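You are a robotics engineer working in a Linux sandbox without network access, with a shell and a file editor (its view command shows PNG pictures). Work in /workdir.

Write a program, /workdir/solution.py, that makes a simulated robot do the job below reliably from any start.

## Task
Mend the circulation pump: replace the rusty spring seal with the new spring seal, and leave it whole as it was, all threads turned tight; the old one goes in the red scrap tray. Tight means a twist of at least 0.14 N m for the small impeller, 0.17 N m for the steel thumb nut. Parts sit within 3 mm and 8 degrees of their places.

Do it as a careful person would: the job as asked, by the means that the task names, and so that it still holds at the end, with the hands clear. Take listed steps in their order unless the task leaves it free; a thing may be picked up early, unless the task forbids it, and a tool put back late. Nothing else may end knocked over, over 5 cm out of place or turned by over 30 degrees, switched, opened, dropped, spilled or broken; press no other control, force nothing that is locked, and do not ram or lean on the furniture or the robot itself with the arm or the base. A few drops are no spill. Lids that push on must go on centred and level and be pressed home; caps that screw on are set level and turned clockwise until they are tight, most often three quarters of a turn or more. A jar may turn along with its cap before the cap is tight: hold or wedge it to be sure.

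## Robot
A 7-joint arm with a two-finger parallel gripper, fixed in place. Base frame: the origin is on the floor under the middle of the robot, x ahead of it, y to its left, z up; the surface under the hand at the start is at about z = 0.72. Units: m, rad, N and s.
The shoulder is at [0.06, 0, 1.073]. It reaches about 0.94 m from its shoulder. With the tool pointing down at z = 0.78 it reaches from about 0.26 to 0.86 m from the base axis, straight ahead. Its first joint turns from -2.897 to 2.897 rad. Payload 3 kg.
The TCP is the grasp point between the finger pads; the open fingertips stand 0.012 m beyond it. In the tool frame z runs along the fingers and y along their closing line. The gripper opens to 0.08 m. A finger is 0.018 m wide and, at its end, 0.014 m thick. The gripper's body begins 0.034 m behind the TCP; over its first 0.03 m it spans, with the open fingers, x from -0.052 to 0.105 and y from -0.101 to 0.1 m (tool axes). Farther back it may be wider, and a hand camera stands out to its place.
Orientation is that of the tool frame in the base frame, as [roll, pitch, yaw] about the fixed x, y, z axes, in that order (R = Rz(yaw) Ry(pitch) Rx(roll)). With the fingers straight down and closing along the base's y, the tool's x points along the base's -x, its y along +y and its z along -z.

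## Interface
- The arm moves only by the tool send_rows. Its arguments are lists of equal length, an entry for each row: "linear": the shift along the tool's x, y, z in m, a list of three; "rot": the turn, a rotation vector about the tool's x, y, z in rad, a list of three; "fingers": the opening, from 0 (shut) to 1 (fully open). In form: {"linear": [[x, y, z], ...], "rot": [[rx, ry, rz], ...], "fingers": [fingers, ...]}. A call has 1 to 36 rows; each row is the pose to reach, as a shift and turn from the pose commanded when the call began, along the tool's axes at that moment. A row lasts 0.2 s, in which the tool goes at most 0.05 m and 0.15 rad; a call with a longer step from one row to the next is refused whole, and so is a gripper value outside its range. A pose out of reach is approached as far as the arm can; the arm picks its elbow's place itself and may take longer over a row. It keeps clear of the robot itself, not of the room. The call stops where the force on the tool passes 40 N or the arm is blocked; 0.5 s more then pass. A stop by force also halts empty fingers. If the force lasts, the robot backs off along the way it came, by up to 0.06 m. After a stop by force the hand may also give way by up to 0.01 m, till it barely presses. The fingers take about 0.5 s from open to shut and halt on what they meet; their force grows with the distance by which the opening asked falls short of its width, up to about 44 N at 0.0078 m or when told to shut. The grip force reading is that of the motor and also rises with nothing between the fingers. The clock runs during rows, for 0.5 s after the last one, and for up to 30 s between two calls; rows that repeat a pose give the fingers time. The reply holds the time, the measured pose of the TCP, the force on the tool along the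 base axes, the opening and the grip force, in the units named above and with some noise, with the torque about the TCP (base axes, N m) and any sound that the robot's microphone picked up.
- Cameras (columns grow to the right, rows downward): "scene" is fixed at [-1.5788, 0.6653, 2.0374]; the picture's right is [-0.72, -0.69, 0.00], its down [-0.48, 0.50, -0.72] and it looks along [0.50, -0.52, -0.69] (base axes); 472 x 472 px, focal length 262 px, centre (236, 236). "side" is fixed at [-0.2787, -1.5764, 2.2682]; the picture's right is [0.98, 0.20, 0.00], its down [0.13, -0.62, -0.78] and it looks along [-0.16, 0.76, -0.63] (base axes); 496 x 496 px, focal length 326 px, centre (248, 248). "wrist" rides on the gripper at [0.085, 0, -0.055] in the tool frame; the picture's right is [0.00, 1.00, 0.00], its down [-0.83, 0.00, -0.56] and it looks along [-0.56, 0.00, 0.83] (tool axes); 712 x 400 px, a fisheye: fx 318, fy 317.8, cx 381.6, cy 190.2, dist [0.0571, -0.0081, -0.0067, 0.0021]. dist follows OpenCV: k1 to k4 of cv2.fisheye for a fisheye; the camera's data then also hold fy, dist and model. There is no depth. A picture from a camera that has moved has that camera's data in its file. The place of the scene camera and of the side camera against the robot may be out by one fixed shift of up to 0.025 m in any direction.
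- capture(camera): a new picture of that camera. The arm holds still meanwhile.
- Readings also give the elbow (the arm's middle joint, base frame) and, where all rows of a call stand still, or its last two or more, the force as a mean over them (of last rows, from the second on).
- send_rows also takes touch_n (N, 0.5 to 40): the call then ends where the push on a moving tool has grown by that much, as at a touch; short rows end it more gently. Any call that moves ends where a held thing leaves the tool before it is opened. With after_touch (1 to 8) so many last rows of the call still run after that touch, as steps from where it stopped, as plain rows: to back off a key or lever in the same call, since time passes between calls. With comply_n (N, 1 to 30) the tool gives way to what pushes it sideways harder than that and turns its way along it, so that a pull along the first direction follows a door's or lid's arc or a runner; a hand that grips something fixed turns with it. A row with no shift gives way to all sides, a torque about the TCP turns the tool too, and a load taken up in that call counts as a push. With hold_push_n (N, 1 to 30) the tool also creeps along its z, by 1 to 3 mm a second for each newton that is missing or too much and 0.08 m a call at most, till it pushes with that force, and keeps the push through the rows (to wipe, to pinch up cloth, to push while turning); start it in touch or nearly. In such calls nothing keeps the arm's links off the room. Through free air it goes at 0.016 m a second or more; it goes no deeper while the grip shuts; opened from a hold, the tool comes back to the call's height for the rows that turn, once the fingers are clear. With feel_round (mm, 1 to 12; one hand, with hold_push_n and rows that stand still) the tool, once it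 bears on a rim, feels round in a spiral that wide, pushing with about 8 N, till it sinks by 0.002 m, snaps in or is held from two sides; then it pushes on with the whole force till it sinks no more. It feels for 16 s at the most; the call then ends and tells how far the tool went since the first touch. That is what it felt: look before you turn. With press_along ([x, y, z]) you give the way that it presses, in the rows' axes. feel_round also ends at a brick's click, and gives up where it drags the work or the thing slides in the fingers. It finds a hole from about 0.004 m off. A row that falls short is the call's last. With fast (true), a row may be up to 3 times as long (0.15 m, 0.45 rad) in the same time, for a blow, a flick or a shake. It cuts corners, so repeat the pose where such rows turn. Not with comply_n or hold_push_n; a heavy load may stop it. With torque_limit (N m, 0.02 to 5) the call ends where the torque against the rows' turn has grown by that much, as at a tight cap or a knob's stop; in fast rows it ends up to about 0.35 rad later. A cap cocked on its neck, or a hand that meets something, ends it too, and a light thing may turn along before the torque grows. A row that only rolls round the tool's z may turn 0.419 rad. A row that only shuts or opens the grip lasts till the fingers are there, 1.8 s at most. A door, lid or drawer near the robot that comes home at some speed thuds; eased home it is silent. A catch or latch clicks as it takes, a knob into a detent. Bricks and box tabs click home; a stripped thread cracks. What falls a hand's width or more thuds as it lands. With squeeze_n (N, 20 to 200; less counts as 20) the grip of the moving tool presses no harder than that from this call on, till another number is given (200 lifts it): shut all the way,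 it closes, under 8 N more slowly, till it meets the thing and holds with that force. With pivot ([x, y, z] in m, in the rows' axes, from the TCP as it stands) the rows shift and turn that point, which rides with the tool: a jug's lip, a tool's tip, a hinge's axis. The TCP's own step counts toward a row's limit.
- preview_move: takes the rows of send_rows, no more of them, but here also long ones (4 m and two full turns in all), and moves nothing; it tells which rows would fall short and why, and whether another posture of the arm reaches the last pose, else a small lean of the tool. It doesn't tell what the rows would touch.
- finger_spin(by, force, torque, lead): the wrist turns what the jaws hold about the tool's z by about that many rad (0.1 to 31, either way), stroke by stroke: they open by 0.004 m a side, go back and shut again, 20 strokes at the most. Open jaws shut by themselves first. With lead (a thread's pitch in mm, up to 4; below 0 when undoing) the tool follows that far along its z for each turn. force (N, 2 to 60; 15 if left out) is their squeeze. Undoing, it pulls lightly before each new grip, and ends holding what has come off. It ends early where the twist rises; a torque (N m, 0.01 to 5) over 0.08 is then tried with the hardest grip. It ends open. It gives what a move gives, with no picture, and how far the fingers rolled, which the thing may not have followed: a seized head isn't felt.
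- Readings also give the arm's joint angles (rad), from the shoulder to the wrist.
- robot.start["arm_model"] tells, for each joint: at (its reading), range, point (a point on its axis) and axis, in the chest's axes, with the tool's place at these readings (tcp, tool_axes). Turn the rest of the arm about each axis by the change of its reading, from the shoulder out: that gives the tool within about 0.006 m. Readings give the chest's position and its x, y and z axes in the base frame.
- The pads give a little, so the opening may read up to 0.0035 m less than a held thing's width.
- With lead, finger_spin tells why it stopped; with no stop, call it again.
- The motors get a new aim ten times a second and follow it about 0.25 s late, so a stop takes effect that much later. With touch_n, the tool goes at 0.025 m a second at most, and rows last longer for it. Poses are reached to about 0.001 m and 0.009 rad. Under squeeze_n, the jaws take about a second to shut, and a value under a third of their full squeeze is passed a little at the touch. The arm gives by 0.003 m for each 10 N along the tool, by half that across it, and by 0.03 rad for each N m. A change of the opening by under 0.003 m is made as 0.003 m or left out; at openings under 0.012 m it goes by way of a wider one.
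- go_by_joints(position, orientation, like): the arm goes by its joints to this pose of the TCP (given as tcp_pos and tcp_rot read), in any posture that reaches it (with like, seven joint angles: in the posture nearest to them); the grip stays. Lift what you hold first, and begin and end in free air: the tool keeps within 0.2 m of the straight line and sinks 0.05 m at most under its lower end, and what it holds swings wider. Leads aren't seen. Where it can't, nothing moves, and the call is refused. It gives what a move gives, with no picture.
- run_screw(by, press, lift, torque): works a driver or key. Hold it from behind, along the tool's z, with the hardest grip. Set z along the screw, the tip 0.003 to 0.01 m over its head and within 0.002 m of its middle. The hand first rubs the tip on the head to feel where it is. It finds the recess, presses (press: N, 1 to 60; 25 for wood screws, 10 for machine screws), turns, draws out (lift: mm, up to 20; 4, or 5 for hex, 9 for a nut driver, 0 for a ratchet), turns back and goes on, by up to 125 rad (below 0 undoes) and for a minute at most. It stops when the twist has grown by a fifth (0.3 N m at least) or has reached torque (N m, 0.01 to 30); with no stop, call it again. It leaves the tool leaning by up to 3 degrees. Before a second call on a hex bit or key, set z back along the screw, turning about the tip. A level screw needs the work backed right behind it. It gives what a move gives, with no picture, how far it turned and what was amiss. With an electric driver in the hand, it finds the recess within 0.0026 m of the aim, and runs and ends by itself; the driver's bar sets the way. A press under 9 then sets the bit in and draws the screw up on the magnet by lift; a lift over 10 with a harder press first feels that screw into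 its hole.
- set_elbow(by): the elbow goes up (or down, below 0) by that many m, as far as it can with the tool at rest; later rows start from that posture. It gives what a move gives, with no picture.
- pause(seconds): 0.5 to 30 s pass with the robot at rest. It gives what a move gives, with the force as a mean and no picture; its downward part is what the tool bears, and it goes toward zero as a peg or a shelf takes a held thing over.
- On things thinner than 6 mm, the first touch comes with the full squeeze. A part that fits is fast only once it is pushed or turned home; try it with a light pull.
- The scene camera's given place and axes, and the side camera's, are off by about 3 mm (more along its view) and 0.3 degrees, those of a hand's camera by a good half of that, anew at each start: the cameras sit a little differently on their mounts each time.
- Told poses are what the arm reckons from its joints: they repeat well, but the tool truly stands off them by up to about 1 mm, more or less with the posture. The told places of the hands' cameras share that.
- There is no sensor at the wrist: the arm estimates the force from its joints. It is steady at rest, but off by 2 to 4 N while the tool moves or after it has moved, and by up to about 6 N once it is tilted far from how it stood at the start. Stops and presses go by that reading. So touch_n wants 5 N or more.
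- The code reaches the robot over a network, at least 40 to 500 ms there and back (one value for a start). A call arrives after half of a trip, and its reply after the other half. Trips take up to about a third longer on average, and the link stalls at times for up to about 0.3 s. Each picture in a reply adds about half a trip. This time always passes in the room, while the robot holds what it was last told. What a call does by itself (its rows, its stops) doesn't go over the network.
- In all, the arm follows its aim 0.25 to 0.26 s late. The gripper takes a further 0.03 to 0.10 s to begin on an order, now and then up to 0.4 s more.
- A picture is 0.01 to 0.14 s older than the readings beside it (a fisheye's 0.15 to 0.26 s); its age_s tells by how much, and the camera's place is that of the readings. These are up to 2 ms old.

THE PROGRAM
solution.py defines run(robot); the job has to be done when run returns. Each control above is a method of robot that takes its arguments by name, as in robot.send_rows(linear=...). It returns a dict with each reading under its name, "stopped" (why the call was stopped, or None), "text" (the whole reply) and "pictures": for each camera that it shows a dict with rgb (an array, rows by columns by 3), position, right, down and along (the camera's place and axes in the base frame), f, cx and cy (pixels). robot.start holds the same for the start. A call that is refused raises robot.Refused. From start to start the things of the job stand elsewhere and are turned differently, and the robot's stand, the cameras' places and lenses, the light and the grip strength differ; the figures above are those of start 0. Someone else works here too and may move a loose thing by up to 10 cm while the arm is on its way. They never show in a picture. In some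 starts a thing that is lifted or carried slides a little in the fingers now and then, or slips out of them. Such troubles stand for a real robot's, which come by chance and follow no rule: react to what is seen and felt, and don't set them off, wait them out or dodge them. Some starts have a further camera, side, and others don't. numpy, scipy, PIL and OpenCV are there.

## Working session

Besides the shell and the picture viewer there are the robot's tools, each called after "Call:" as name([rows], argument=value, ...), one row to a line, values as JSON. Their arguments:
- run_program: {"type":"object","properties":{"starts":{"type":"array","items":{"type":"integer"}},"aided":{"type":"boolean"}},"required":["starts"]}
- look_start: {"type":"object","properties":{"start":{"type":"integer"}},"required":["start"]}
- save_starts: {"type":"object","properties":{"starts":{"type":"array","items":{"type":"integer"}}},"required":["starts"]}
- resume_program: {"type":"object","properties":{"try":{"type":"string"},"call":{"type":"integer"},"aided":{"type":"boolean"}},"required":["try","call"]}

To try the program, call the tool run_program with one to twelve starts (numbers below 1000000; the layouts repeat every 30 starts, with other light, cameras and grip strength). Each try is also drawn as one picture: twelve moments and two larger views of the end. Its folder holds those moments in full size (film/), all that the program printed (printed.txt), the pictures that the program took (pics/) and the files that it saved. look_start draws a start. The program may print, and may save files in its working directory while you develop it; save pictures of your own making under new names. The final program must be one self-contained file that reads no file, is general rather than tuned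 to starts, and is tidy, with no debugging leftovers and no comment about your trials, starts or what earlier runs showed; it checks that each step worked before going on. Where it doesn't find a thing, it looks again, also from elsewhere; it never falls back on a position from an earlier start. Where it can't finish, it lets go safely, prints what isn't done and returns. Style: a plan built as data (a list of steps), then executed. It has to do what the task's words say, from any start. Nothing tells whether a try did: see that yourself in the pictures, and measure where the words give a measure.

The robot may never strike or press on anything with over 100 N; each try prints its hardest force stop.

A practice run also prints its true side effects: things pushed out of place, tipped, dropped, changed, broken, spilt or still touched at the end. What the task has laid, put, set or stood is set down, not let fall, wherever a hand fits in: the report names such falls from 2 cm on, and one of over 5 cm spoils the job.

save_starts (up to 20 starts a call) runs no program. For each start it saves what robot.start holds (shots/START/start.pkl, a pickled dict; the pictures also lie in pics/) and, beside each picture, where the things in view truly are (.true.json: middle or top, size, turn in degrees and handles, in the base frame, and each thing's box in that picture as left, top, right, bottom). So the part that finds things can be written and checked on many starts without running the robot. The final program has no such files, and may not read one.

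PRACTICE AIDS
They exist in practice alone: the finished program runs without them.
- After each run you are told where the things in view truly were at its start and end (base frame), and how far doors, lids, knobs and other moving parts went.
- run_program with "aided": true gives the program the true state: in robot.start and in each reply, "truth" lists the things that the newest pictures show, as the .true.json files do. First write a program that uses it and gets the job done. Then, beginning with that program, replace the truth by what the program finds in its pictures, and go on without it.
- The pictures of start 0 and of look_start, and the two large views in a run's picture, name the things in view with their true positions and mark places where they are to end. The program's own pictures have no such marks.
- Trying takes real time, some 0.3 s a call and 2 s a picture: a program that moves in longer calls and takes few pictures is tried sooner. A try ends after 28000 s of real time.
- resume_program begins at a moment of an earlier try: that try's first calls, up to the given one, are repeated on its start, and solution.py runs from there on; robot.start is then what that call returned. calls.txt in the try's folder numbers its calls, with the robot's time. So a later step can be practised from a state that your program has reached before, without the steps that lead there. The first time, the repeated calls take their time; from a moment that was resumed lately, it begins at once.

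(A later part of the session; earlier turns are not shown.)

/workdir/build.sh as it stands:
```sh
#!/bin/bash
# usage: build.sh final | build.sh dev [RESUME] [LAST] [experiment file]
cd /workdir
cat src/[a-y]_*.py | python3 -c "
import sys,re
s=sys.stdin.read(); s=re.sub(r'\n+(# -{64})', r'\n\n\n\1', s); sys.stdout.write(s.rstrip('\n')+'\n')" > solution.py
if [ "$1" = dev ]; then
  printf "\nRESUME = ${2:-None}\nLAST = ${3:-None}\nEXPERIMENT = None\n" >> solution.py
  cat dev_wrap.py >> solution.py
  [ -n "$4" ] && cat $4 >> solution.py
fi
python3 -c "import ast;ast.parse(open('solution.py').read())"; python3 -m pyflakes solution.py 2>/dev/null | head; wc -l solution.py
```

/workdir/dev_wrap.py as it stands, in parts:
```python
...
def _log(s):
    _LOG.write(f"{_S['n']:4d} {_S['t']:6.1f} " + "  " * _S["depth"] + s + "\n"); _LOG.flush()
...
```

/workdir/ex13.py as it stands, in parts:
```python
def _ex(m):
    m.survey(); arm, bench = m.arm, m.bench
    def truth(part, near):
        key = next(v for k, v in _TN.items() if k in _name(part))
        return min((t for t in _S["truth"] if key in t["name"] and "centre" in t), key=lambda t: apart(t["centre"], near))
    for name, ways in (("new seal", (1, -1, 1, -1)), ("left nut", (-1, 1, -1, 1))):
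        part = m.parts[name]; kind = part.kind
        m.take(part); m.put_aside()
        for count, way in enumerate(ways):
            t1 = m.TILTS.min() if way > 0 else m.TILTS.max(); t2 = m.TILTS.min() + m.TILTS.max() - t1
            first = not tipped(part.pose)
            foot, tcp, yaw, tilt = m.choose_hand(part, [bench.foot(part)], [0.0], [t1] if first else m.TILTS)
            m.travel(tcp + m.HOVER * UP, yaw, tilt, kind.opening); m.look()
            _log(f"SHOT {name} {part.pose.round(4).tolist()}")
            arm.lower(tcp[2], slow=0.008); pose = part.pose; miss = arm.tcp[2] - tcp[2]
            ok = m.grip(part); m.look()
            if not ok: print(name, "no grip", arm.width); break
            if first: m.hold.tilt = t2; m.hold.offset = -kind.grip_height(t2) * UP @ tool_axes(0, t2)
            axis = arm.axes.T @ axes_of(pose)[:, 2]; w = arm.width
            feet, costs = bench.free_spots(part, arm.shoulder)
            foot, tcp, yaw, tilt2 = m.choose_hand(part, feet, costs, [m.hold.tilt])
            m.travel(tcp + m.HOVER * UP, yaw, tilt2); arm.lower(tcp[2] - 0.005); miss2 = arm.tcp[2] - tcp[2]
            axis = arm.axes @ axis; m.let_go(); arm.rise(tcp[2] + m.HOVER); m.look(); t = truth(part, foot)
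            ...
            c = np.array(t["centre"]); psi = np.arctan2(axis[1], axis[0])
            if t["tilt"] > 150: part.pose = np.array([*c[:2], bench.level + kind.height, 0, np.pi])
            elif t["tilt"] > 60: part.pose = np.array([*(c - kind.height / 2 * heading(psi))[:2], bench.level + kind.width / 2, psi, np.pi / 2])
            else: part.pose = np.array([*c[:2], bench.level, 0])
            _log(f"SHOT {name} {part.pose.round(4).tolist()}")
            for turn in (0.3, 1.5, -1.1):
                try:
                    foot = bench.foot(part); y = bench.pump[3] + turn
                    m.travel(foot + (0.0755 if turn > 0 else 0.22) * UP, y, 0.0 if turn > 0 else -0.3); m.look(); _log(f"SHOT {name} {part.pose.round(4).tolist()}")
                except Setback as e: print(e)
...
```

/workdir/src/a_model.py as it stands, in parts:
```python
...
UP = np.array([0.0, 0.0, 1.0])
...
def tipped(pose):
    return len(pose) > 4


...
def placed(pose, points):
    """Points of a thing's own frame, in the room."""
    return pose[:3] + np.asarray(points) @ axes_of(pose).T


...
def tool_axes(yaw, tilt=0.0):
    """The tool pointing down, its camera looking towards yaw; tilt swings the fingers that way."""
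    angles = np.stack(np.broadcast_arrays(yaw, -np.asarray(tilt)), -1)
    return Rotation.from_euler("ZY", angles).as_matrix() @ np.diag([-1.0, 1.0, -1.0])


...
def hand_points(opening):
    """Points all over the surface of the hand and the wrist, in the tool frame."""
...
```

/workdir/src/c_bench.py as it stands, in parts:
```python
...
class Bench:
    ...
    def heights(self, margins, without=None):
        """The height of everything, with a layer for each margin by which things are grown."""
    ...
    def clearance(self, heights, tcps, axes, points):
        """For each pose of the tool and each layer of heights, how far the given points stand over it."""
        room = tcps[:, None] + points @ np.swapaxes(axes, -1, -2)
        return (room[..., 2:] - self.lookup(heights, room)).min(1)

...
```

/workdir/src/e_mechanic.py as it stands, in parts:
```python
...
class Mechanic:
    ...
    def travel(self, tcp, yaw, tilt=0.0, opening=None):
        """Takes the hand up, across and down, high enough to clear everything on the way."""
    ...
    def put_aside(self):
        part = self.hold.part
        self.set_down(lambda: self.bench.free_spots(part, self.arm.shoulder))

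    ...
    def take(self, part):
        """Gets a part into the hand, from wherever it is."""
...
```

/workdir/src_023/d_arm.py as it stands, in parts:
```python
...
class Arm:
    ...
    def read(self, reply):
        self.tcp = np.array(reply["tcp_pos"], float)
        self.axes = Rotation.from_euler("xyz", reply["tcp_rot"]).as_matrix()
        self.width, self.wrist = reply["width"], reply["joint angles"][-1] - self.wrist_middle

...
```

Call:
run_program(starts=[72,73,74,75], aided=true)

```text
start 72: the program ran to its end; ended at 538 s after 253 calls; force stops 0; side effects: none; picture: runs/025_start72/film.png
truly, at the start (base frame, m): new spring seal middle [0.609, 0.498, 0.728], turned 111.0 degrees; small pump housing middle [0.623, 0.312, 0.828], turned -45.0 degrees; steel thumb nut middle [0.667, 0.356, 0.847], turned -45.0 degrees; steel thumb nut middle [0.569, 0.325, 0.847], turned -45.0 degrees; steel thumb nut middle [0.636, 0.258, 0.847], turned -45.0 degrees; red scrap tray top [0.476, 0.579, 0.724], turned 9.0 degrees
truly, at the end (base frame, m): new spring seal middle [0.395, 0.528, 0.728], turned 124.0 degrees; small pump housing middle [0.623, 0.312, 0.828], turned -45.0 degrees; steel thumb nut middle [0.667, 0.356, 0.847], turned -45.0 degrees; steel thumb nut middle [0.568, 0.446, 0.726], turned -38.0 degrees; steel thumb nut middle [0.636, 0.258, 0.847], turned -45.0 degrees; red scrap tray top [0.476, 0.579, 0.724], turned 9.0 degrees; red scrap tray middle [0.476, 0.579, 0.735], turned 9.0 degrees; pump leaflet middle [0.649, 0.683, 0.853], turned -44.0 degrees
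new seal tilts -52 28 miss [0.0,-2.3,22.0] axis z 0.18 -> 90 [-6.4,0.7,11.2]
new seal tilts 28 -52 miss [0.7,1.2,22.0] axis z 0.98 -> 0 [3.9,1.1,7.2]
new seal tilts -52 28 miss [-0.6,-1.5,22.0] axis z 0.17 -> 90 [-8.4,1.7,10.2]
new seal tilts 28 -52 miss [0.1,1.2,22.0] axis z 0.98 -> 0 [3.9,1.1,7.2]
left nut tilts 28 -52 miss [-0.6,-2.8,24.0] axis z 0.17 -> 90 [6.0,7.0,12.2]
left nut tilts 28 -52 miss [0.1,-2.5,24.0] axis z 0.98 -> 0 [-1.0,3.0,5.2]
left nut tilts 28 -52 miss [-0.3,-2.3,23.5] axis z 0.17 -> 90 [-9.0,6.0,12.2]
left nut tilts -52 28 miss [0.1,0.6,23.8] axis z 0.98 -> 0 [-1.3,-4.4,5.2]

start 73: the program ran to its end; ended at 79 s after 45 calls; force stops 0; side effects: none; picture: runs/025_start73/film.png
truly, at the start (base frame, m): new spring seal middle [0.606, 0.527, 0.728], turned 63.0 degrees; small pump housing middle [0.623, 0.383, 0.828], turned -45.0 degrees; steel thumb nut middle [0.667, 0.426, 0.847], turned -45.0 degrees; steel thumb nut middle [0.569, 0.395, 0.847], turned -45.0 degrees; steel thumb nut middle [0.636, 0.328, 0.847], turned -45.0 degrees; red scrap tray top [0.482, 0.621, 0.724], turned -90.0 degrees
truly, at the end (base frame, m): new spring seal middle [0.469, 0.434, 0.732], turned 114.0 degrees; small pump housing middle [0.623, 0.383, 0.828], turned -45.0 degrees; steel thumb nut middle [0.667, 0.426, 0.847], turned -45.0 degrees; steel thumb nut middle [0.569, 0.395, 0.847], turned -45.0 degrees; steel thumb nut middle [0.636, 0.328, 0.847], turned -45.0 degrees; red scrap tray top [0.482, 0.621, 0.724], turned -90.0 degrees; red scrap tray middle [0.482, 0.621, 0.735], turned -90.0 degrees; pump leaflet middle [0.653, 0.758, 0.853], turned -45.0 degrees
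Traceback (most recent call last):
  File "solution.py", line 1441, in run
    if EXPERIMENT: return EXPERIMENT(m)
                          ~~~~~~~~~~^^^
  File "solution.py", line 1471, in _ex
    m.travel(tcp + m.HOVER * UP, yaw, tilt2); arm.lower(tcp[2] - 0.005); miss2 = arm.tcp[2] - tcp[2]
    ~~~~~~~~^^^^^^^^^^^^^^^^^^^^^^^^^^^^^^^^
  File "solution.py", line 869, in travel
    arm.rise(floor)
    ~~~~~~~~^^^^^^^
  File "solution.py", line 736, in rise
    return self.move([*self.aim[:2], z], **options)
           ~~~~~~~~~^^^^^^^^^^^^^^^^^^^^^^^^^^^^^^^
  File "solution.py", line 712, in move
    if self.send(np.c_[(poses[:, :3] - self.aim) @ self.aim_axes, turns, openings], **options):
       ~~~~~~~~~^^^^^^^^^^^^^^^^^^^^^^^^^^^^^^^^^^^^^^^^^^^^^^^^^^^^^^^^^^^^^^^^^^^^^^^^^^^^^^
  File "solution.py", line 688, in send
    raise Slipped("the part has left the fingers")
<run_path>.Slipped: the part has left the fingers

start 74: the program ran to its end; ended at 479 s after 259 calls; force stops 0; side effects: none; picture: runs/025_start74/film.png
truly, at the start (base frame, m): new spring seal middle [0.133, 0.667, 0.728], turned -94.0 degrees; small pump housing middle [0.22, 0.562, 0.828], turned 0.0 degrees; steel thumb nut middle [0.22, 0.623, 0.847], turned 0.0 degrees; steel thumb nut middle [0.172, 0.532, 0.847], turned 0.0 degrees; steel thumb nut middle [0.268, 0.532, 0.847], turned 0.0 degrees; red scrap tray top [0.058, 0.489, 0.724], turned -14.0 degrees; red scrap tray middle [0.058, 0.489, 0.735], turned -14.0 degrees
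truly, at the end (base frame, m): small pump housing middle [0.22, 0.562, 0.828], turned 0.0 degrees; steel thumb nut middle [0.22, 0.623, 0.847], turned 0.0 degrees; steel thumb nut middle [0.072, 0.582, 0.726], turned -88.0 degrees; red scrap tray top [0.058, 0.489, 0.724], turned -14.0 degrees; red scrap tray middle [0.058, 0.489, 0.735], turned -14.0 degrees; pump leaflet middle [0.041, 0.832, 0.853], turned -2.0 degrees
new seal tilts -52 28 miss [0.4,-2.1,21.9] axis z 0.18 -> 90 [1.0,7.0,11.9]
new seal tilts 28 -52 miss [-0.1,1.1,22.0] axis z 0.99 -> 0 [-3.0,-2.0,7.9]
new seal tilts -52 28 miss [-0.1,-2.3,22.0] axis z 0.17 -> 90 [-5.0,5.0,11.9]
new seal tilts 28 -52 miss [0.1,1.9,22.0] axis z 0.98 -> 0 [-3.0,-2.0,7.9]
left nut tilts 28 -52 miss [0.2,-2.7,23.7] axis z 0.18 -> 90 [6.0,6.1,12.9]
left nut tilts 28 -52 miss [-0.4,-2.8,23.6] axis z 0.98 -> 0 [1.0,-0.9,5.9]
left nut tilts 28 -52 miss [0.1,-1.8,23.7] axis z 0.18 -> 90 [8.0,-2.9,12.9]
left nut tilts -52 28 miss [0.2,-1.0,23.6] axis z 0.99 -> 0 [0.0,-2.9,5.9]

start 75: the program ran to its end; ended at 511 s after 259 calls; force stops 4, the hardest at 40 N; side effects: none; picture: runs/025_start75/film.png
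truly, at the start (base frame, m): new spring seal middle [0.444, 0.358, 0.728], turned 125.0 degrees; small pump housing middle [0.553, 0.312, 0.828], turned -45.0 degrees; steel thumb nut middle [0.596, 0.356, 0.847], turned -45.0 degrees; steel thumb nut middle [0.498, 0.325, 0.847], turned -45.0 degrees; steel thumb nut middle [0.565, 0.257, 0.847], turned -45.0 degrees; red scrap tray top [0.419, 0.571, 0.724], turned -162.0 degrees; red scrap tray middle [0.419, 0.571, 0.735], turned -162.0 degrees
truly, at the end (base frame, m): new spring seal middle [0.422, 0.369, 0.728], turned 148.0 degrees; small pump housing middle [0.553, 0.312, 0.828], turned -45.0 degrees; steel thumb nut middle [0.596, 0.356, 0.847], turned -45.0 degrees; steel thumb nut middle [0.425, 0.443, 0.726], turned -118.0 degrees; red scrap tray top [0.419, 0.571, 0.724], turned -162.0 degrees; red scrap tray middle [0.419, 0.571, 0.735], turned -162.0 degrees; pump leaflet middle [0.6, 0.657, 0.853], turned -45.0 degrees
new seal tilts -52 28 miss [-0.1,-2.1,22.0] axis z 0.17 -> 90 [5.9,4.4,11.0]
stopped in row 3: the force on the tool passed its limit at 40 N (the readings are from after the stop); the commanded pose is now the measured one
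new seal tilts 28 -52 miss [0.3,1.0,22.0] axis z 0.98 -> 0 [-0.1,-3.6,8.0]
stopped in row 3: the force on the tool passed its limit at 40 N (the readings are from after the stop); the commanded pose is now the measured one
new seal tilts -52 28 miss [0.2,-2.1,22.0] axis z 0.18 -> 90 [5.9,3.4,12.0]
stopped in row 3: the force on the tool passed its limit at 40 N (the readings are from after the stop); the commanded pose is now the measured one
new seal tilts 28 -52 miss [0.9,1.0,22.0] axis z 0.99 -> 0 [-0.1,-4.6,8.0]
stopped in row 3: the force on the tool passed its limit at 40 N (the readings are from after the stop); the commanded pose is now the measured one
left nut tilts 28 -52 miss [-0.3,-3.0,23.8] axis z 0.17 -> 90 [7.9,1.5,13.0]
left nut tilts 28 -52 miss [-0.2,-2.4,23.8] axis z 0.99 -> 0 [1.9,1.5,6.0]
left nut tilts 28 -52 miss [-0.0,-3.1,23.8] axis z 0.17 -> 90 [8.9,2.5,13.0]
left nut tilts 28 -52 miss [0.2,-2.3,23.8] axis z 0.99 -> 0 [2.9,1.5,6.0]
```

```bash
cd /workdir && grep "< survey" runs/025_start75/log.txt; grep -B7 -A3 "passed its limit" runs/025_start75/log.txt | cut -c1-200 | head -60; tail -12 runs/025_start73/log.txt | cut -c1-200; ls runs/025_start75/film
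```

```text
  15   24.2 < survey pump [555.1,314.3,720.0] 45.0 mount [0.1,-1.5,1.7,1.2,-2.5,2.0] span [-209.0,541.0] tray [86.0,277.0,0.0] seal [-47.7,108.6,0.0] housing spot [68.0,-128.0,0.0]
  48   81.4 . 14r d[8.5,0.0,15.9] rz-0.00 f15 {'touch_n': 6.0} -> [422.1,373.6,734.9] w22.0 g34 F[0, -1, 0] Tz0.01 J7 0.87 STOP stopped in row 14: the force on the tool changed by as much as was ask
  49   82.7 . 1r d[0.0,0.0,0.0] rz0.00 f33  -> [422.1,373.6,734.9] w32.9 g0 F[0, 0, 0] Tz-0.06 J7 0.87
  50   84.0 . 3r d[-29.2,-0.0,-54.9] rz-0.00 f33  -> [422.0,373.2,796.8] w32.9 g0 F[2, 1, -2] Tz-0.02 J7 0.84
  51   84.0 picture
  51   84.0 SHOT new seal [0.4343, 0.3829, 0.7313, -2.478, 1.5708]
  52   85.5 . 2r d[-18.6,-0.0,-34.9] rz-0.00 f33  -> [421.7,374.3,836.5] w32.9 g0 F[-1, 0, 0] Tz-0.09 J7 0.81
  53   87.6 . 7r d[0.5,-0.3,-0.3] rz-0.41 f33  -> [421.9,373.0,837.4] w32.9 g0 F[0, 2, 1] Tz0.04 J7 0.53
  54   88.8 . 3r d[-0.0,0.1,41.3] rz-0.00 f33  -> [422.1,373.4,819.1] w32.9 g0 F[-1, 2, 1] Tz0.04 J7 0.54 STOP stopped in row 3: the force on the tool passed its limit at 40 N (the 
  55   89.9 . 2r d[0.0,-0.1,-14.9] rz0.00 f33  -> [422.1,373.3,834.0] w32.9 g0 F[0, 0, 0] Tz-0.05 J7 0.54
  56   92.8 . 11r d[0.5,0.2,-0.0] rz-1.20 f33  -> [421.7,372.8,834.1] w32.9 g0 F[1, 1, 3] Tz0.09 J7 -0.56
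  57   94.1 . 3r d[-0.0,-0.1,38.5] rz-0.00 f33  -> [421.9,372.7,795.2] w32.9 g0 F[0, 1, 0] Tz0.06 J7 -0.52
--
  73  125.2 . 14r d[-14.2,0.0,11.1] rz-0.00 f15 {'touch_n': 6.0} -> [422.6,374.1,738.2] w22.0 g34 F[0, 2, 1] Tz0.05 J7 0.68 STOP stopped in row 12: the force on the tool changed by as much as was ask
  74  126.3 . 1r d[0.0,0.0,0.0] rz0.00 f33  -> [422.6,374.1,738.2] w32.9 g0 F[0, 2, 1] Tz0.06 J7 0.68
  75  127.6 . 3r d[46.5,-0.0,-36.3] rz-0.00 f33  -> [422.3,373.5,796.9] w32.9 g0 F[1, 1, 2] Tz-0.12 J7 0.66
  76  127.6 picture
  76  127.6 SHOT new seal [0.422, 0.37, 0.72, 0.0]
  77  129.1 . 2r d[30.5,0.0,-23.9] rz0.00 f33  -> [422.1,373.4,836.2] w32.9 g0 F[-1, 2, 0] Tz0.00 J7 0.64
  78  131.6 . 9r d[2.1,-0.4,2.9] rz0.31 f33  -> [422.0,370.0,835.3] w32.9 g0 F[0, 0, 1] Tz-0.07 J7 0.82
  79  132.7 . 3r d[-0.0,0.1,40.2] rz-0.00 f33  -> [421.8,369.5,818.9] w32.9 g0 F[0, 2, 0] Tz0.02 J7 0.86 STOP stopped in row 3: the force on the tool passed its limit at 40 N (the 
  80  133.9 . 2r d[0.1,-0.2,-15.2] rz-0.00 f33  -> [421.8,369.3,833.7] w32.9 g0 F[0, 1, 0] Tz-0.02 J7 0.81
  81  136.8 . 11r d[-0.6,0.1,-0.1] rz-1.21 f33  -> [422.3,370.8,834.0] w32.9 g0 F[1, 0, 1] Tz-0.02 J7 -0.27
  82  138.1 . 3r d[0.2,0.2,38.5] rz0.00 f33  -> [422.0,369.8,795.5] w32.9 g0 F[0, 1, 0] Tz-0.07 J7 -0.19
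--
  98  170.7 . 14r d[8.5,-0.0,15.9] rz0.00 f15 {'touch_n': 6.0} -> [421.5,373.4,734.9] w22.0 g35 F[-1, -1, 3] Tz-0.01 J7 2.81 STOP stopped in row 14: the force on the tool changed by as much as was ask
  99  171.8 . 1r d[0.0,0.0,0.0] rz0.00 f33  -> [421.7,373.4,734.9] w32.2 g0 F[0, -1, 1] Tz0.06 J7 2.81
 100  173.1 . 3r d[-29.2,0.0,-54.9] rz0.00 f33  -> [421.9,373.3,796.7] w32.2 g0 F[1, -2, 0] Tz0.07 J7 2.68
 101  173.1 picture
 101  173.1 SHOT new seal [0.4353, 0.3802, 0.7313, -2.726, 1.5708]
 102  174.5 . 2r d[-18.1,0.0,-34.1] rz-0.00 f33  -> [421.8,373.3,834.9] w32.2 g0 F[0, 0, -1] Tz-0.14 J7 2.59
 103  176.8 . 8r d[0.8,0.8,-0.7] rz-0.65 f33  -> [420.2,373.8,836.0] w32.2 g0 F[0, 1, 1] Tz0.04 J7 1.18
 104  178.0 . 3r d[-0.0,-0.1,40.2] rz0.00 f33  -> [420.7,374.1,819.1] w32.2 g0 F[0, 0, 1] Tz0.08 J7 1.20 STOP stopped in row 3: the force on the tool passed its limit at 40 N (the 
 105  179.1 . 2r d[-0.1,-0.1,-15.0] rz0.00 f33  -> [420.9,373.7,833.9] w32.2 g0 F[0, 1, 0] Tz-0.07 J7 1.18
 106  182.0 . 11r d[0.2,-0.0,-0.1] rz-1.20 f33  -> [420.7,373.9,833.9] w32.2 g0 F[0, 1, 0] Tz-0.05 J7 0.04
 107  183.3 . 3r d[0.1,0.0,38.5] rz0.00 f33  -> [421.2,373.9,795.6] w32.2 g0 F[0, 1, 1] Tz-0.09 J7 0.08
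--
 123  213.8 . 14r d[-14.2,-0.0,11.1] rz0.00 f15 {'touch_n': 6.0} -> [422.2,373.3,738.2] w22.0 g34 F[1, 2, 1] Tz-0.14 J7 0.79 STOP stopped in row 12: the force on the tool changed by as much as was ask
 124  214.9 . 1r d[0.0,0.0,0.0] rz0.00 f33  -> [422.2,373.3,738.2] w32.9 g0 F[1, 2, 0] Tz-0.15 J7 0.79
 125  216.2 . 3r d[46.5,0.0,-36.3] rz0.00 f33  -> [422.0,373.2,797.3] w32.9 g0 F[1, 2, -1] Tz-0.11 J7 0.77
 126  216.2 picture
 126  216.2 SHOT new seal [0.422, 0.369, 0.72, 0.0]
 127  217.6 . 2r d[29.6,-0.0,-23.1] rz-0.00 f33  -> [422.2,373.4,834.9] w32.9 g0 F[1, 2, 1] Tz-0.14 J7 0.76
 128  220.3 . 9r d[2.7,-0.3,3.5] rz0.35 f33  -> [422.0,368.8,834.1] w32.9 g0 F[0, 2, 1] Tz-0.01 J7 1.18
 129  221.4 . 3r d[-0.1,0.1,39.0] rz-0.00 f33  -> [421.9,369.4,819.3] w32.9 g0 F[-1, 1, 0] Tz0.00 J7 1.20 STOP stopped in row 3: the force on the tool passed its limit at 40 N (the 
 130  222.6 . 2r d[0.0,-0.2,-14.7] rz-0.00 f33  -> [422.6,368.6,833.3] w32.9 g0 F[-1, 2, 1] Tz0.08 J7 1.16
 131  225.5 . 11r d[0.2,0.0,-0.2] rz-1.20 f33  -> [422.1,368.6,833.9] w32.9 g0 F[1, 2, 0] Tz-0.03 J7 0.04
 132  226.8 . 3r d[-0.1,-0.1,38.5] rz0.00 f33  -> [421.7,368.8,794.7] w32.9 g0 F[0, 2, 1] Tz0.00 J7 0.07
  37   64.3 . 19r d[0.0,0.2,0.0] rz-2.27 f33  -> [492.8,444.6,845.1] w32.9 g0 F[0, -1, 0] Tz0.17 J7 0.35
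  38   68.6 . 18r d[-0.1,-0.1,-0.1] rz-1.61 f33  -> [492.4,445.1,845.3] w32.9 g0 F[-2, 0, 0] Tz-0.15 J7 0.24
  39   70.0 . 3r d[-37.6,0.1,29.5] rz-0.00 f33  -> [492.8,444.9,797.3] w32.9 g0 F[-1, 0, 0] Tz-0.14 J7 0.42
  40   70.0 picture
  40   70.0 SHOT new seal [0.4928, 0.4448, 0.7203, 0.0]
  41   73.5 . 12r d[-40.9,-0.0,32.0] rz-0.00 f33 {'touch_n': 6.0} -> [492.5,444.9,745.7] w32.9 g0 F[-2, -1, 1] Tz-0.05 J7 0.56
  42   75.7 . 7r d[-6.3,0.0,4.9] rz-0.00 f33 {'touch_n': 6.0} -> [492.6,444.9,737.8] w32.9 g0 F[-2, 0, 0] Tz-0.19 J7 0.58
  43   76.8 . 1r d[0.0,0.0,0.0] rz0.00 f15  -> [492.5,444.8,737.7] w21.9 g42 F[-2, 0, 0] Tz-0.19 J7 0.58
  44   76.8 picture
  44   76.8 > choose_hand new seal
  44   76.8 < choose_hand uv [-52.0,136.0,0.0] yaw -84 tilt 28
  45   78.8 . 4r d[83.3,-0.0,-65.1] rz-0.00 f15  -> [492.3,443.9,843.6] w12.0 g0 F[-3, -1, 0] Tz-0.38 J7 0.25 STOP stopped in row 4: the held thing left the tool; the commanded pose is 
00_0s.png
01_24s.png
02_45s.png
03_74s.png
04_101s.png
05_133s.png
06_172s.png
07_218s.png
08_276s.png
09_344s.png
10_429s.png
11_511s.png
```

```bash
cd /workdir && python3 - <<'E'
s=open('ex13.py').read()
s=s.replace('''(("new seal", (1, -1, 1, -1)), ("left nut", (-1, 1, -1, 1))):
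        part = m.parts[name]; kind = part.kind
''','''(("new seal", (1, -1, 1, -1)), ("left nut", (-1, 1, -1, 1)), ("rusty seal", (1, -1, 1, -1))):
        part = m.parts[name]; kind = part.kind
        if name == "rusty seal":
            for other in ("right nut", "rear nut", "housing", "wear ring", "impeller"): m.take(m.parts[other]); m.put_aside()
''')
s=s.replace('''            first = not tipped(part.pose)
''','''            first = not tipped(part.pose); real = part.pose.copy()
            if count == 1: part.pose = np.array([*placed(real, kind.height * UP), real[3] + np.pi, np.pi / 2])
''')
s=s.replace('_log(f"SHOT {name} {part.pose.round(4).tolist()}")\n            arm.lower','_log(f"SHOT {name} {real.round(4).tolist()}")\n            arm.lower').replace("pose = part.pose; miss","pose = real; miss")
s=s.replace('''m.travel(foot + (0.0755 if turn > 0 else 0.22) * UP, y, 0.0 if turn > 0 else -0.3)''','''room = bench.clearance(bench.heights([0.006], part), (foot + 0.0755 * UP)[None], tool_axes(np.array([y])), hand_points(0.035)).min()
                    m.travel(foot + (0.0755 - min(room, 0) if turn > 0 else 0.22) * UP, y, 0.0 if turn > 0 else -0.3)''')
open('ex14.py','w').write(s)
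E
./build.sh dev None None ex14.py
```

```text
1488 solution.py
```

Call:
run_program(starts=[76,77,78,79], aided=true)

```text
start 76: the program ran to its end; ended at 123 s after 72 calls; force stops 0; side effects: we seal is still touched; picture: runs/026_start76/film.png
truly, at the start (base frame, m): new spring seal middle [0.475, 0.538, 0.728], turned 49.0 degrees; small pump housing middle [0.659, 0.418, 0.828], turned -45.0 degrees; small impeller middle [0.661, 0.421, 0.823], turned -45.0 degrees; steel thumb nut middle [0.702, 0.462, 0.847], turned -45.0 degrees; steel thumb nut middle [0.604, 0.431, 0.847], turned -45.0 degrees; steel thumb nut middle [0.671, 0.364, 0.847], turned -45.0 degrees; red scrap tray top [0.371, 0.653, 0.724], turned 91.0 degrees
truly, at the end (base frame, m): new spring seal middle [0.524, 0.478, 0.794], turned -74.0 degrees; small pump housing middle [0.659, 0.418, 0.828], turned -45.0 degrees; small impeller middle [0.661, 0.421, 0.823], turned -45.0 degrees; steel thumb nut middle [0.702, 0.462, 0.847], turned -45.0 degrees; steel thumb nut middle [0.604, 0.431, 0.847], turned -45.0 degrees; steel thumb nut middle [0.671, 0.364, 0.847], turned -45.0 degrees; red scrap tray top [0.371, 0.653, 0.724], turned 91.0 degrees; red scrap tray middle [0.371, 0.653, 0.735], turned 91.0 degrees; pump leaflet middle [0.692, 0.773, 0.853], turned -45.0 degrees
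new seal tilts -52 28 miss [-0.1,-2.9,22.0] axis z 0.18 -> 90 [7.0,4.0,10.7]
Traceback (most recent call last):
  File "solution.py", line 1441, in run
    if EXPERIMENT: return EXPERIMENT(m)
                          ~~~~~~~~~~^^^
  File "solution.py", line 1474, in _ex
    m.travel(tcp + m.HOVER * UP, yaw, tilt2); arm.lower(tcp[2] - 0.005); miss2 = arm.tcp[2] - tcp[2]
                                              ~~~~~~~~~^^^^^^^^^^^^^^^^
  File "solution.py", line 740, in lower
    return any(self.move([*self.aim[:2], goal], step=step, touch_n=force)
  File "solution.py", line 740, in <genexpr>
    return any(self.move([*self.aim[:2], goal], step=step, touch_n=force)
               ~~~~~~~~~^^^^^^^^^^^^^^^^^^^^^^^^^^^^^^^^^^^^^^^^^^^^^^^^^
  File "solution.py", line 712, in move
    if self.send(np.c_[(poses[:, :3] - self.aim) @ self.aim_axes, turns, openings], **options):
       ~~~~~~~~~^^^^^^^^^^^^^^^^^^^^^^^^^^^^^^^^^^^^^^^^^^^^^^^^^^^^^^^^^^^^^^^^^^^^^^^^^^^^^^
  File "solution.py", line 691, in send
    raise Setback("the arm has fallen short")
<run_path>.Setback: the arm has fallen short

start 77: the program ran to its end; ended at 76 s after 46 calls; force stops 0; side effects: none; picture: runs/026_start77/film.png
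truly, at the start (base frame, m): new spring seal middle [0.551, 0.473, 0.728], turned 119.0 degrees; small pump housing middle [0.588, 0.277, 0.828], turned -45.0 degrees; steel thumb nut middle [0.631, 0.32, 0.847], turned -45.0 degrees; steel thumb nut middle [0.533, 0.289, 0.847], turned -45.0 degrees; steel thumb nut middle [0.601, 0.222, 0.847], turned -45.0 degrees; red scrap tray top [0.354, 0.54, 0.724], turned -107.0 degrees
truly, at the end (base frame, m): new spring seal middle [0.468, 0.515, 0.728], turned 108.0 degrees; small pump housing middle [0.588, 0.277, 0.828], turned -45.0 degrees; red scrap tray top [0.354, 0.54, 0.724], turned -107.0 degrees; red scrap tray middle [0.354, 0.54, 0.735], turned -107.0 degrees; pump leaflet middle [0.612, 0.637, 0.853], turned -46.0 degrees
Traceback (most recent call last):
  File "solution.py", line 1441, in run
    if EXPERIMENT: return EXPERIMENT(m)
                          ~~~~~~~~~~^^^
  File "solution.py", line 1464, in _ex
    foot, tcp, yaw, tilt = m.choose_hand(part, [bench.foot(part)], [0.0], [t1] if first else m.TILTS)
                           ~~~~~~~~~~~~~^^^^^^^^^^^^^^^^^^^^^^^^^^^^^^^^^^^^^^^^^^^^^^^^^^^^^^^^^^^^^
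  File "solution.py", line 1398, in g
    try: r = f(self, *a, **k)
             ~^^^^^^^^^^^^^^^
  File "solution.py", line 914, in choose_hand
    raise Cramped("there is no room for the hand")
<run_path>.Cramped: there is no room for the hand

start 78: the program ran to its end; ended at 115 s after 70 calls; force stops 0; side effects: none; picture: runs/026_start78/film.png
truly, at the start (base frame, m): new spring seal middle [0.359, 0.473, 0.728], turned -115.0 degrees; small pump housing middle [0.553, 0.383, 0.828], turned -45.0 degrees; steel thumb nut middle [0.596, 0.426, 0.847], turned -45.0 degrees; steel thumb nut middle [0.498, 0.395, 0.847], turned -45.0 degrees; steel thumb nut middle [0.565, 0.328, 0.847], turned -45.0 degrees; red scrap tray top [0.387, 0.65, 0.724], turned -48.0 degrees
truly, at the end (base frame, m): new spring seal middle [0.431, 0.446, 0.732], turned -70.0 degrees; small pump housing middle [0.553, 0.383, 0.828], turned -45.0 degrees; steel thumb nut middle [0.596, 0.426, 0.847], turned -45.0 degrees; steel thumb nut middle [0.498, 0.395, 0.847], turned -45.0 degrees; steel thumb nut middle [0.565, 0.328, 0.847], turned -45.0 degrees; red scrap tray top [0.387, 0.65, 0.724], turned -48.0 degrees; red scrap tray middle [0.387, 0.65, 0.735], turned -48.0 degrees; pump leaflet middle [0.605, 0.686, 0.853], turned -49.0 degrees
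new seal tilts -52 28 miss [0.2,-2.4,22.1] axis z 0.17 -> 90 [8.6,5.8,11.1]
Traceback (most recent call last):
  File "solution.py", line 1441, in run
    if EXPERIMENT: return EXPERIMENT(m)
                          ~~~~~~~~~~^^^
  File "solution.py", line 1474, in _ex
    m.travel(tcp + m.HOVER * UP, yaw, tilt2); arm.lower(tcp[2] - 0.005); miss2 = arm.tcp[2] - tcp[2]
    ~~~~~~~~^^^^^^^^^^^^^^^^^^^^^^^^^^^^^^^^
  File "solution.py", line 870, in travel
    arm.move([*tcp[:2], max(tcp[2], floor)], yaw, tilt, opening)
    ~~~~~~~~^^^^^^^^^^^^^^^^^^^^^^^^^^^^^^^^^^^^^^^^^^^^^^^^^^^^
  File "solution.py", line 712, in move
    if self.send(np.c_[(poses[:, :3] - self.aim) @ self.aim_axes, turns, openings], **options):
       ~~~~~~~~~^^^^^^^^^^^^^^^^^^^^^^^^^^^^^^^^^^^^^^^^^^^^^^^^^^^^^^^^^^^^^^^^^^^^^^^^^^^^^^
  File "solution.py", line 688, in send
    raise Slipped("the part has left the fingers")
<run_path>.Slipped: the part has left the fingers

start 79: the program ran to its end; ended at 1050 s after 503 calls; force stops 0; side effects: none; picture: runs/026_start79/film.png
truly, at the start (base frame, m): new spring seal middle [0.386, 0.36, 0.728], turned -136.0 degrees; small pump housing middle [0.588, 0.277, 0.828], turned -45.0 degrees; steel thumb nut middle [0.631, 0.32, 0.847], turned -45.0 degrees; steel thumb nut middle [0.533, 0.289, 0.847], turned -45.0 degrees; steel thumb nut middle [0.601, 0.222, 0.847], turned -45.0 degrees; red scrap tray top [0.276, 0.58, 0.724], turned -45.0 degrees; pump leaflet middle [0.65, 0.611, 0.853], turned -43.0 degrees; red scrap tray middle [0.276, 0.58, 0.735], turned -45.0 degrees
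truly, at the end (base frame, m): new spring seal middle [0.377, 0.414, 0.728], turned -159.0 degrees; wear ring middle [0.388, 0.493, 0.724], turned -45.0 degrees; small pump housing middle [0.565, 0.43, 0.76], turned -45.0 degrees; steel thumb nut middle [0.458, 0.423, 0.726], turned 147.0 degrees; rusty spring seal middle [0.32, 0.473, 0.728], turned 8.0 degrees; red scrap tray top [0.276, 0.58, 0.724], turned -45.0 degrees; red scrap tray middle [0.276, 0.58, 0.735], turned -45.0 degrees; pump leaflet middle [0.65, 0.611, 0.853], turned -43.0 degrees
new seal tilts -52 28 miss [0.2,-2.2,21.9] axis z 0.17 -> 90 [8.5,-1.2,10.7]
new seal tilts 28 -52 miss [-0.4,1.5,21.9] axis z -0.98 -> 180 [3.5,1.8,7.7]
new seal tilts 28 -52 miss [-0.4,-2.9,21.8] axis z -0.18 -> 90 [-5.5,2.8,11.7]
new seal tilts 28 -52 miss [-0.1,1.2,21.9] axis z 0.98 -> 0 [-3.5,-1.2,7.7]
left nut tilts 28 -52 miss [-0.3,-2.6,23.6] axis z 0.17 -> 90 [-1.9,-8.0,12.7]
left nut tilts -40 -52 miss [0.3,3.9,23.5] axis z -0.2 -> 90 [3.1,2.0,12.7]
left nut tilts -52 28 miss [0.2,-2.4,23.8] axis z 0.99 -> 0 [3.1,2.0,5.7]
left nut tilts -52 28 miss [-0.2,-2.4,23.6] axis z 0.17 -> 90 [6.1,6.0,12.7]
rusty seal tilts -52 28 miss [-0.2,-2.1,22.1] axis z 0.17 -> 90 [-5.2,0.0,11.7]
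rusty seal tilts 14 -52 miss [0.0,3.7,21.9] axis z -0.92 -> 180 [0.0,-0.5,7.7]
rusty seal tilts 28 -52 miss [0.1,-2.9,21.9] axis z -0.17 -> 90 [3.0,5.5,10.7]
rusty seal tilts 14 -52 miss [-0.2,3.9,21.8] axis z 0.91 -> 0 [-1.0,-1.5,7.7]
```

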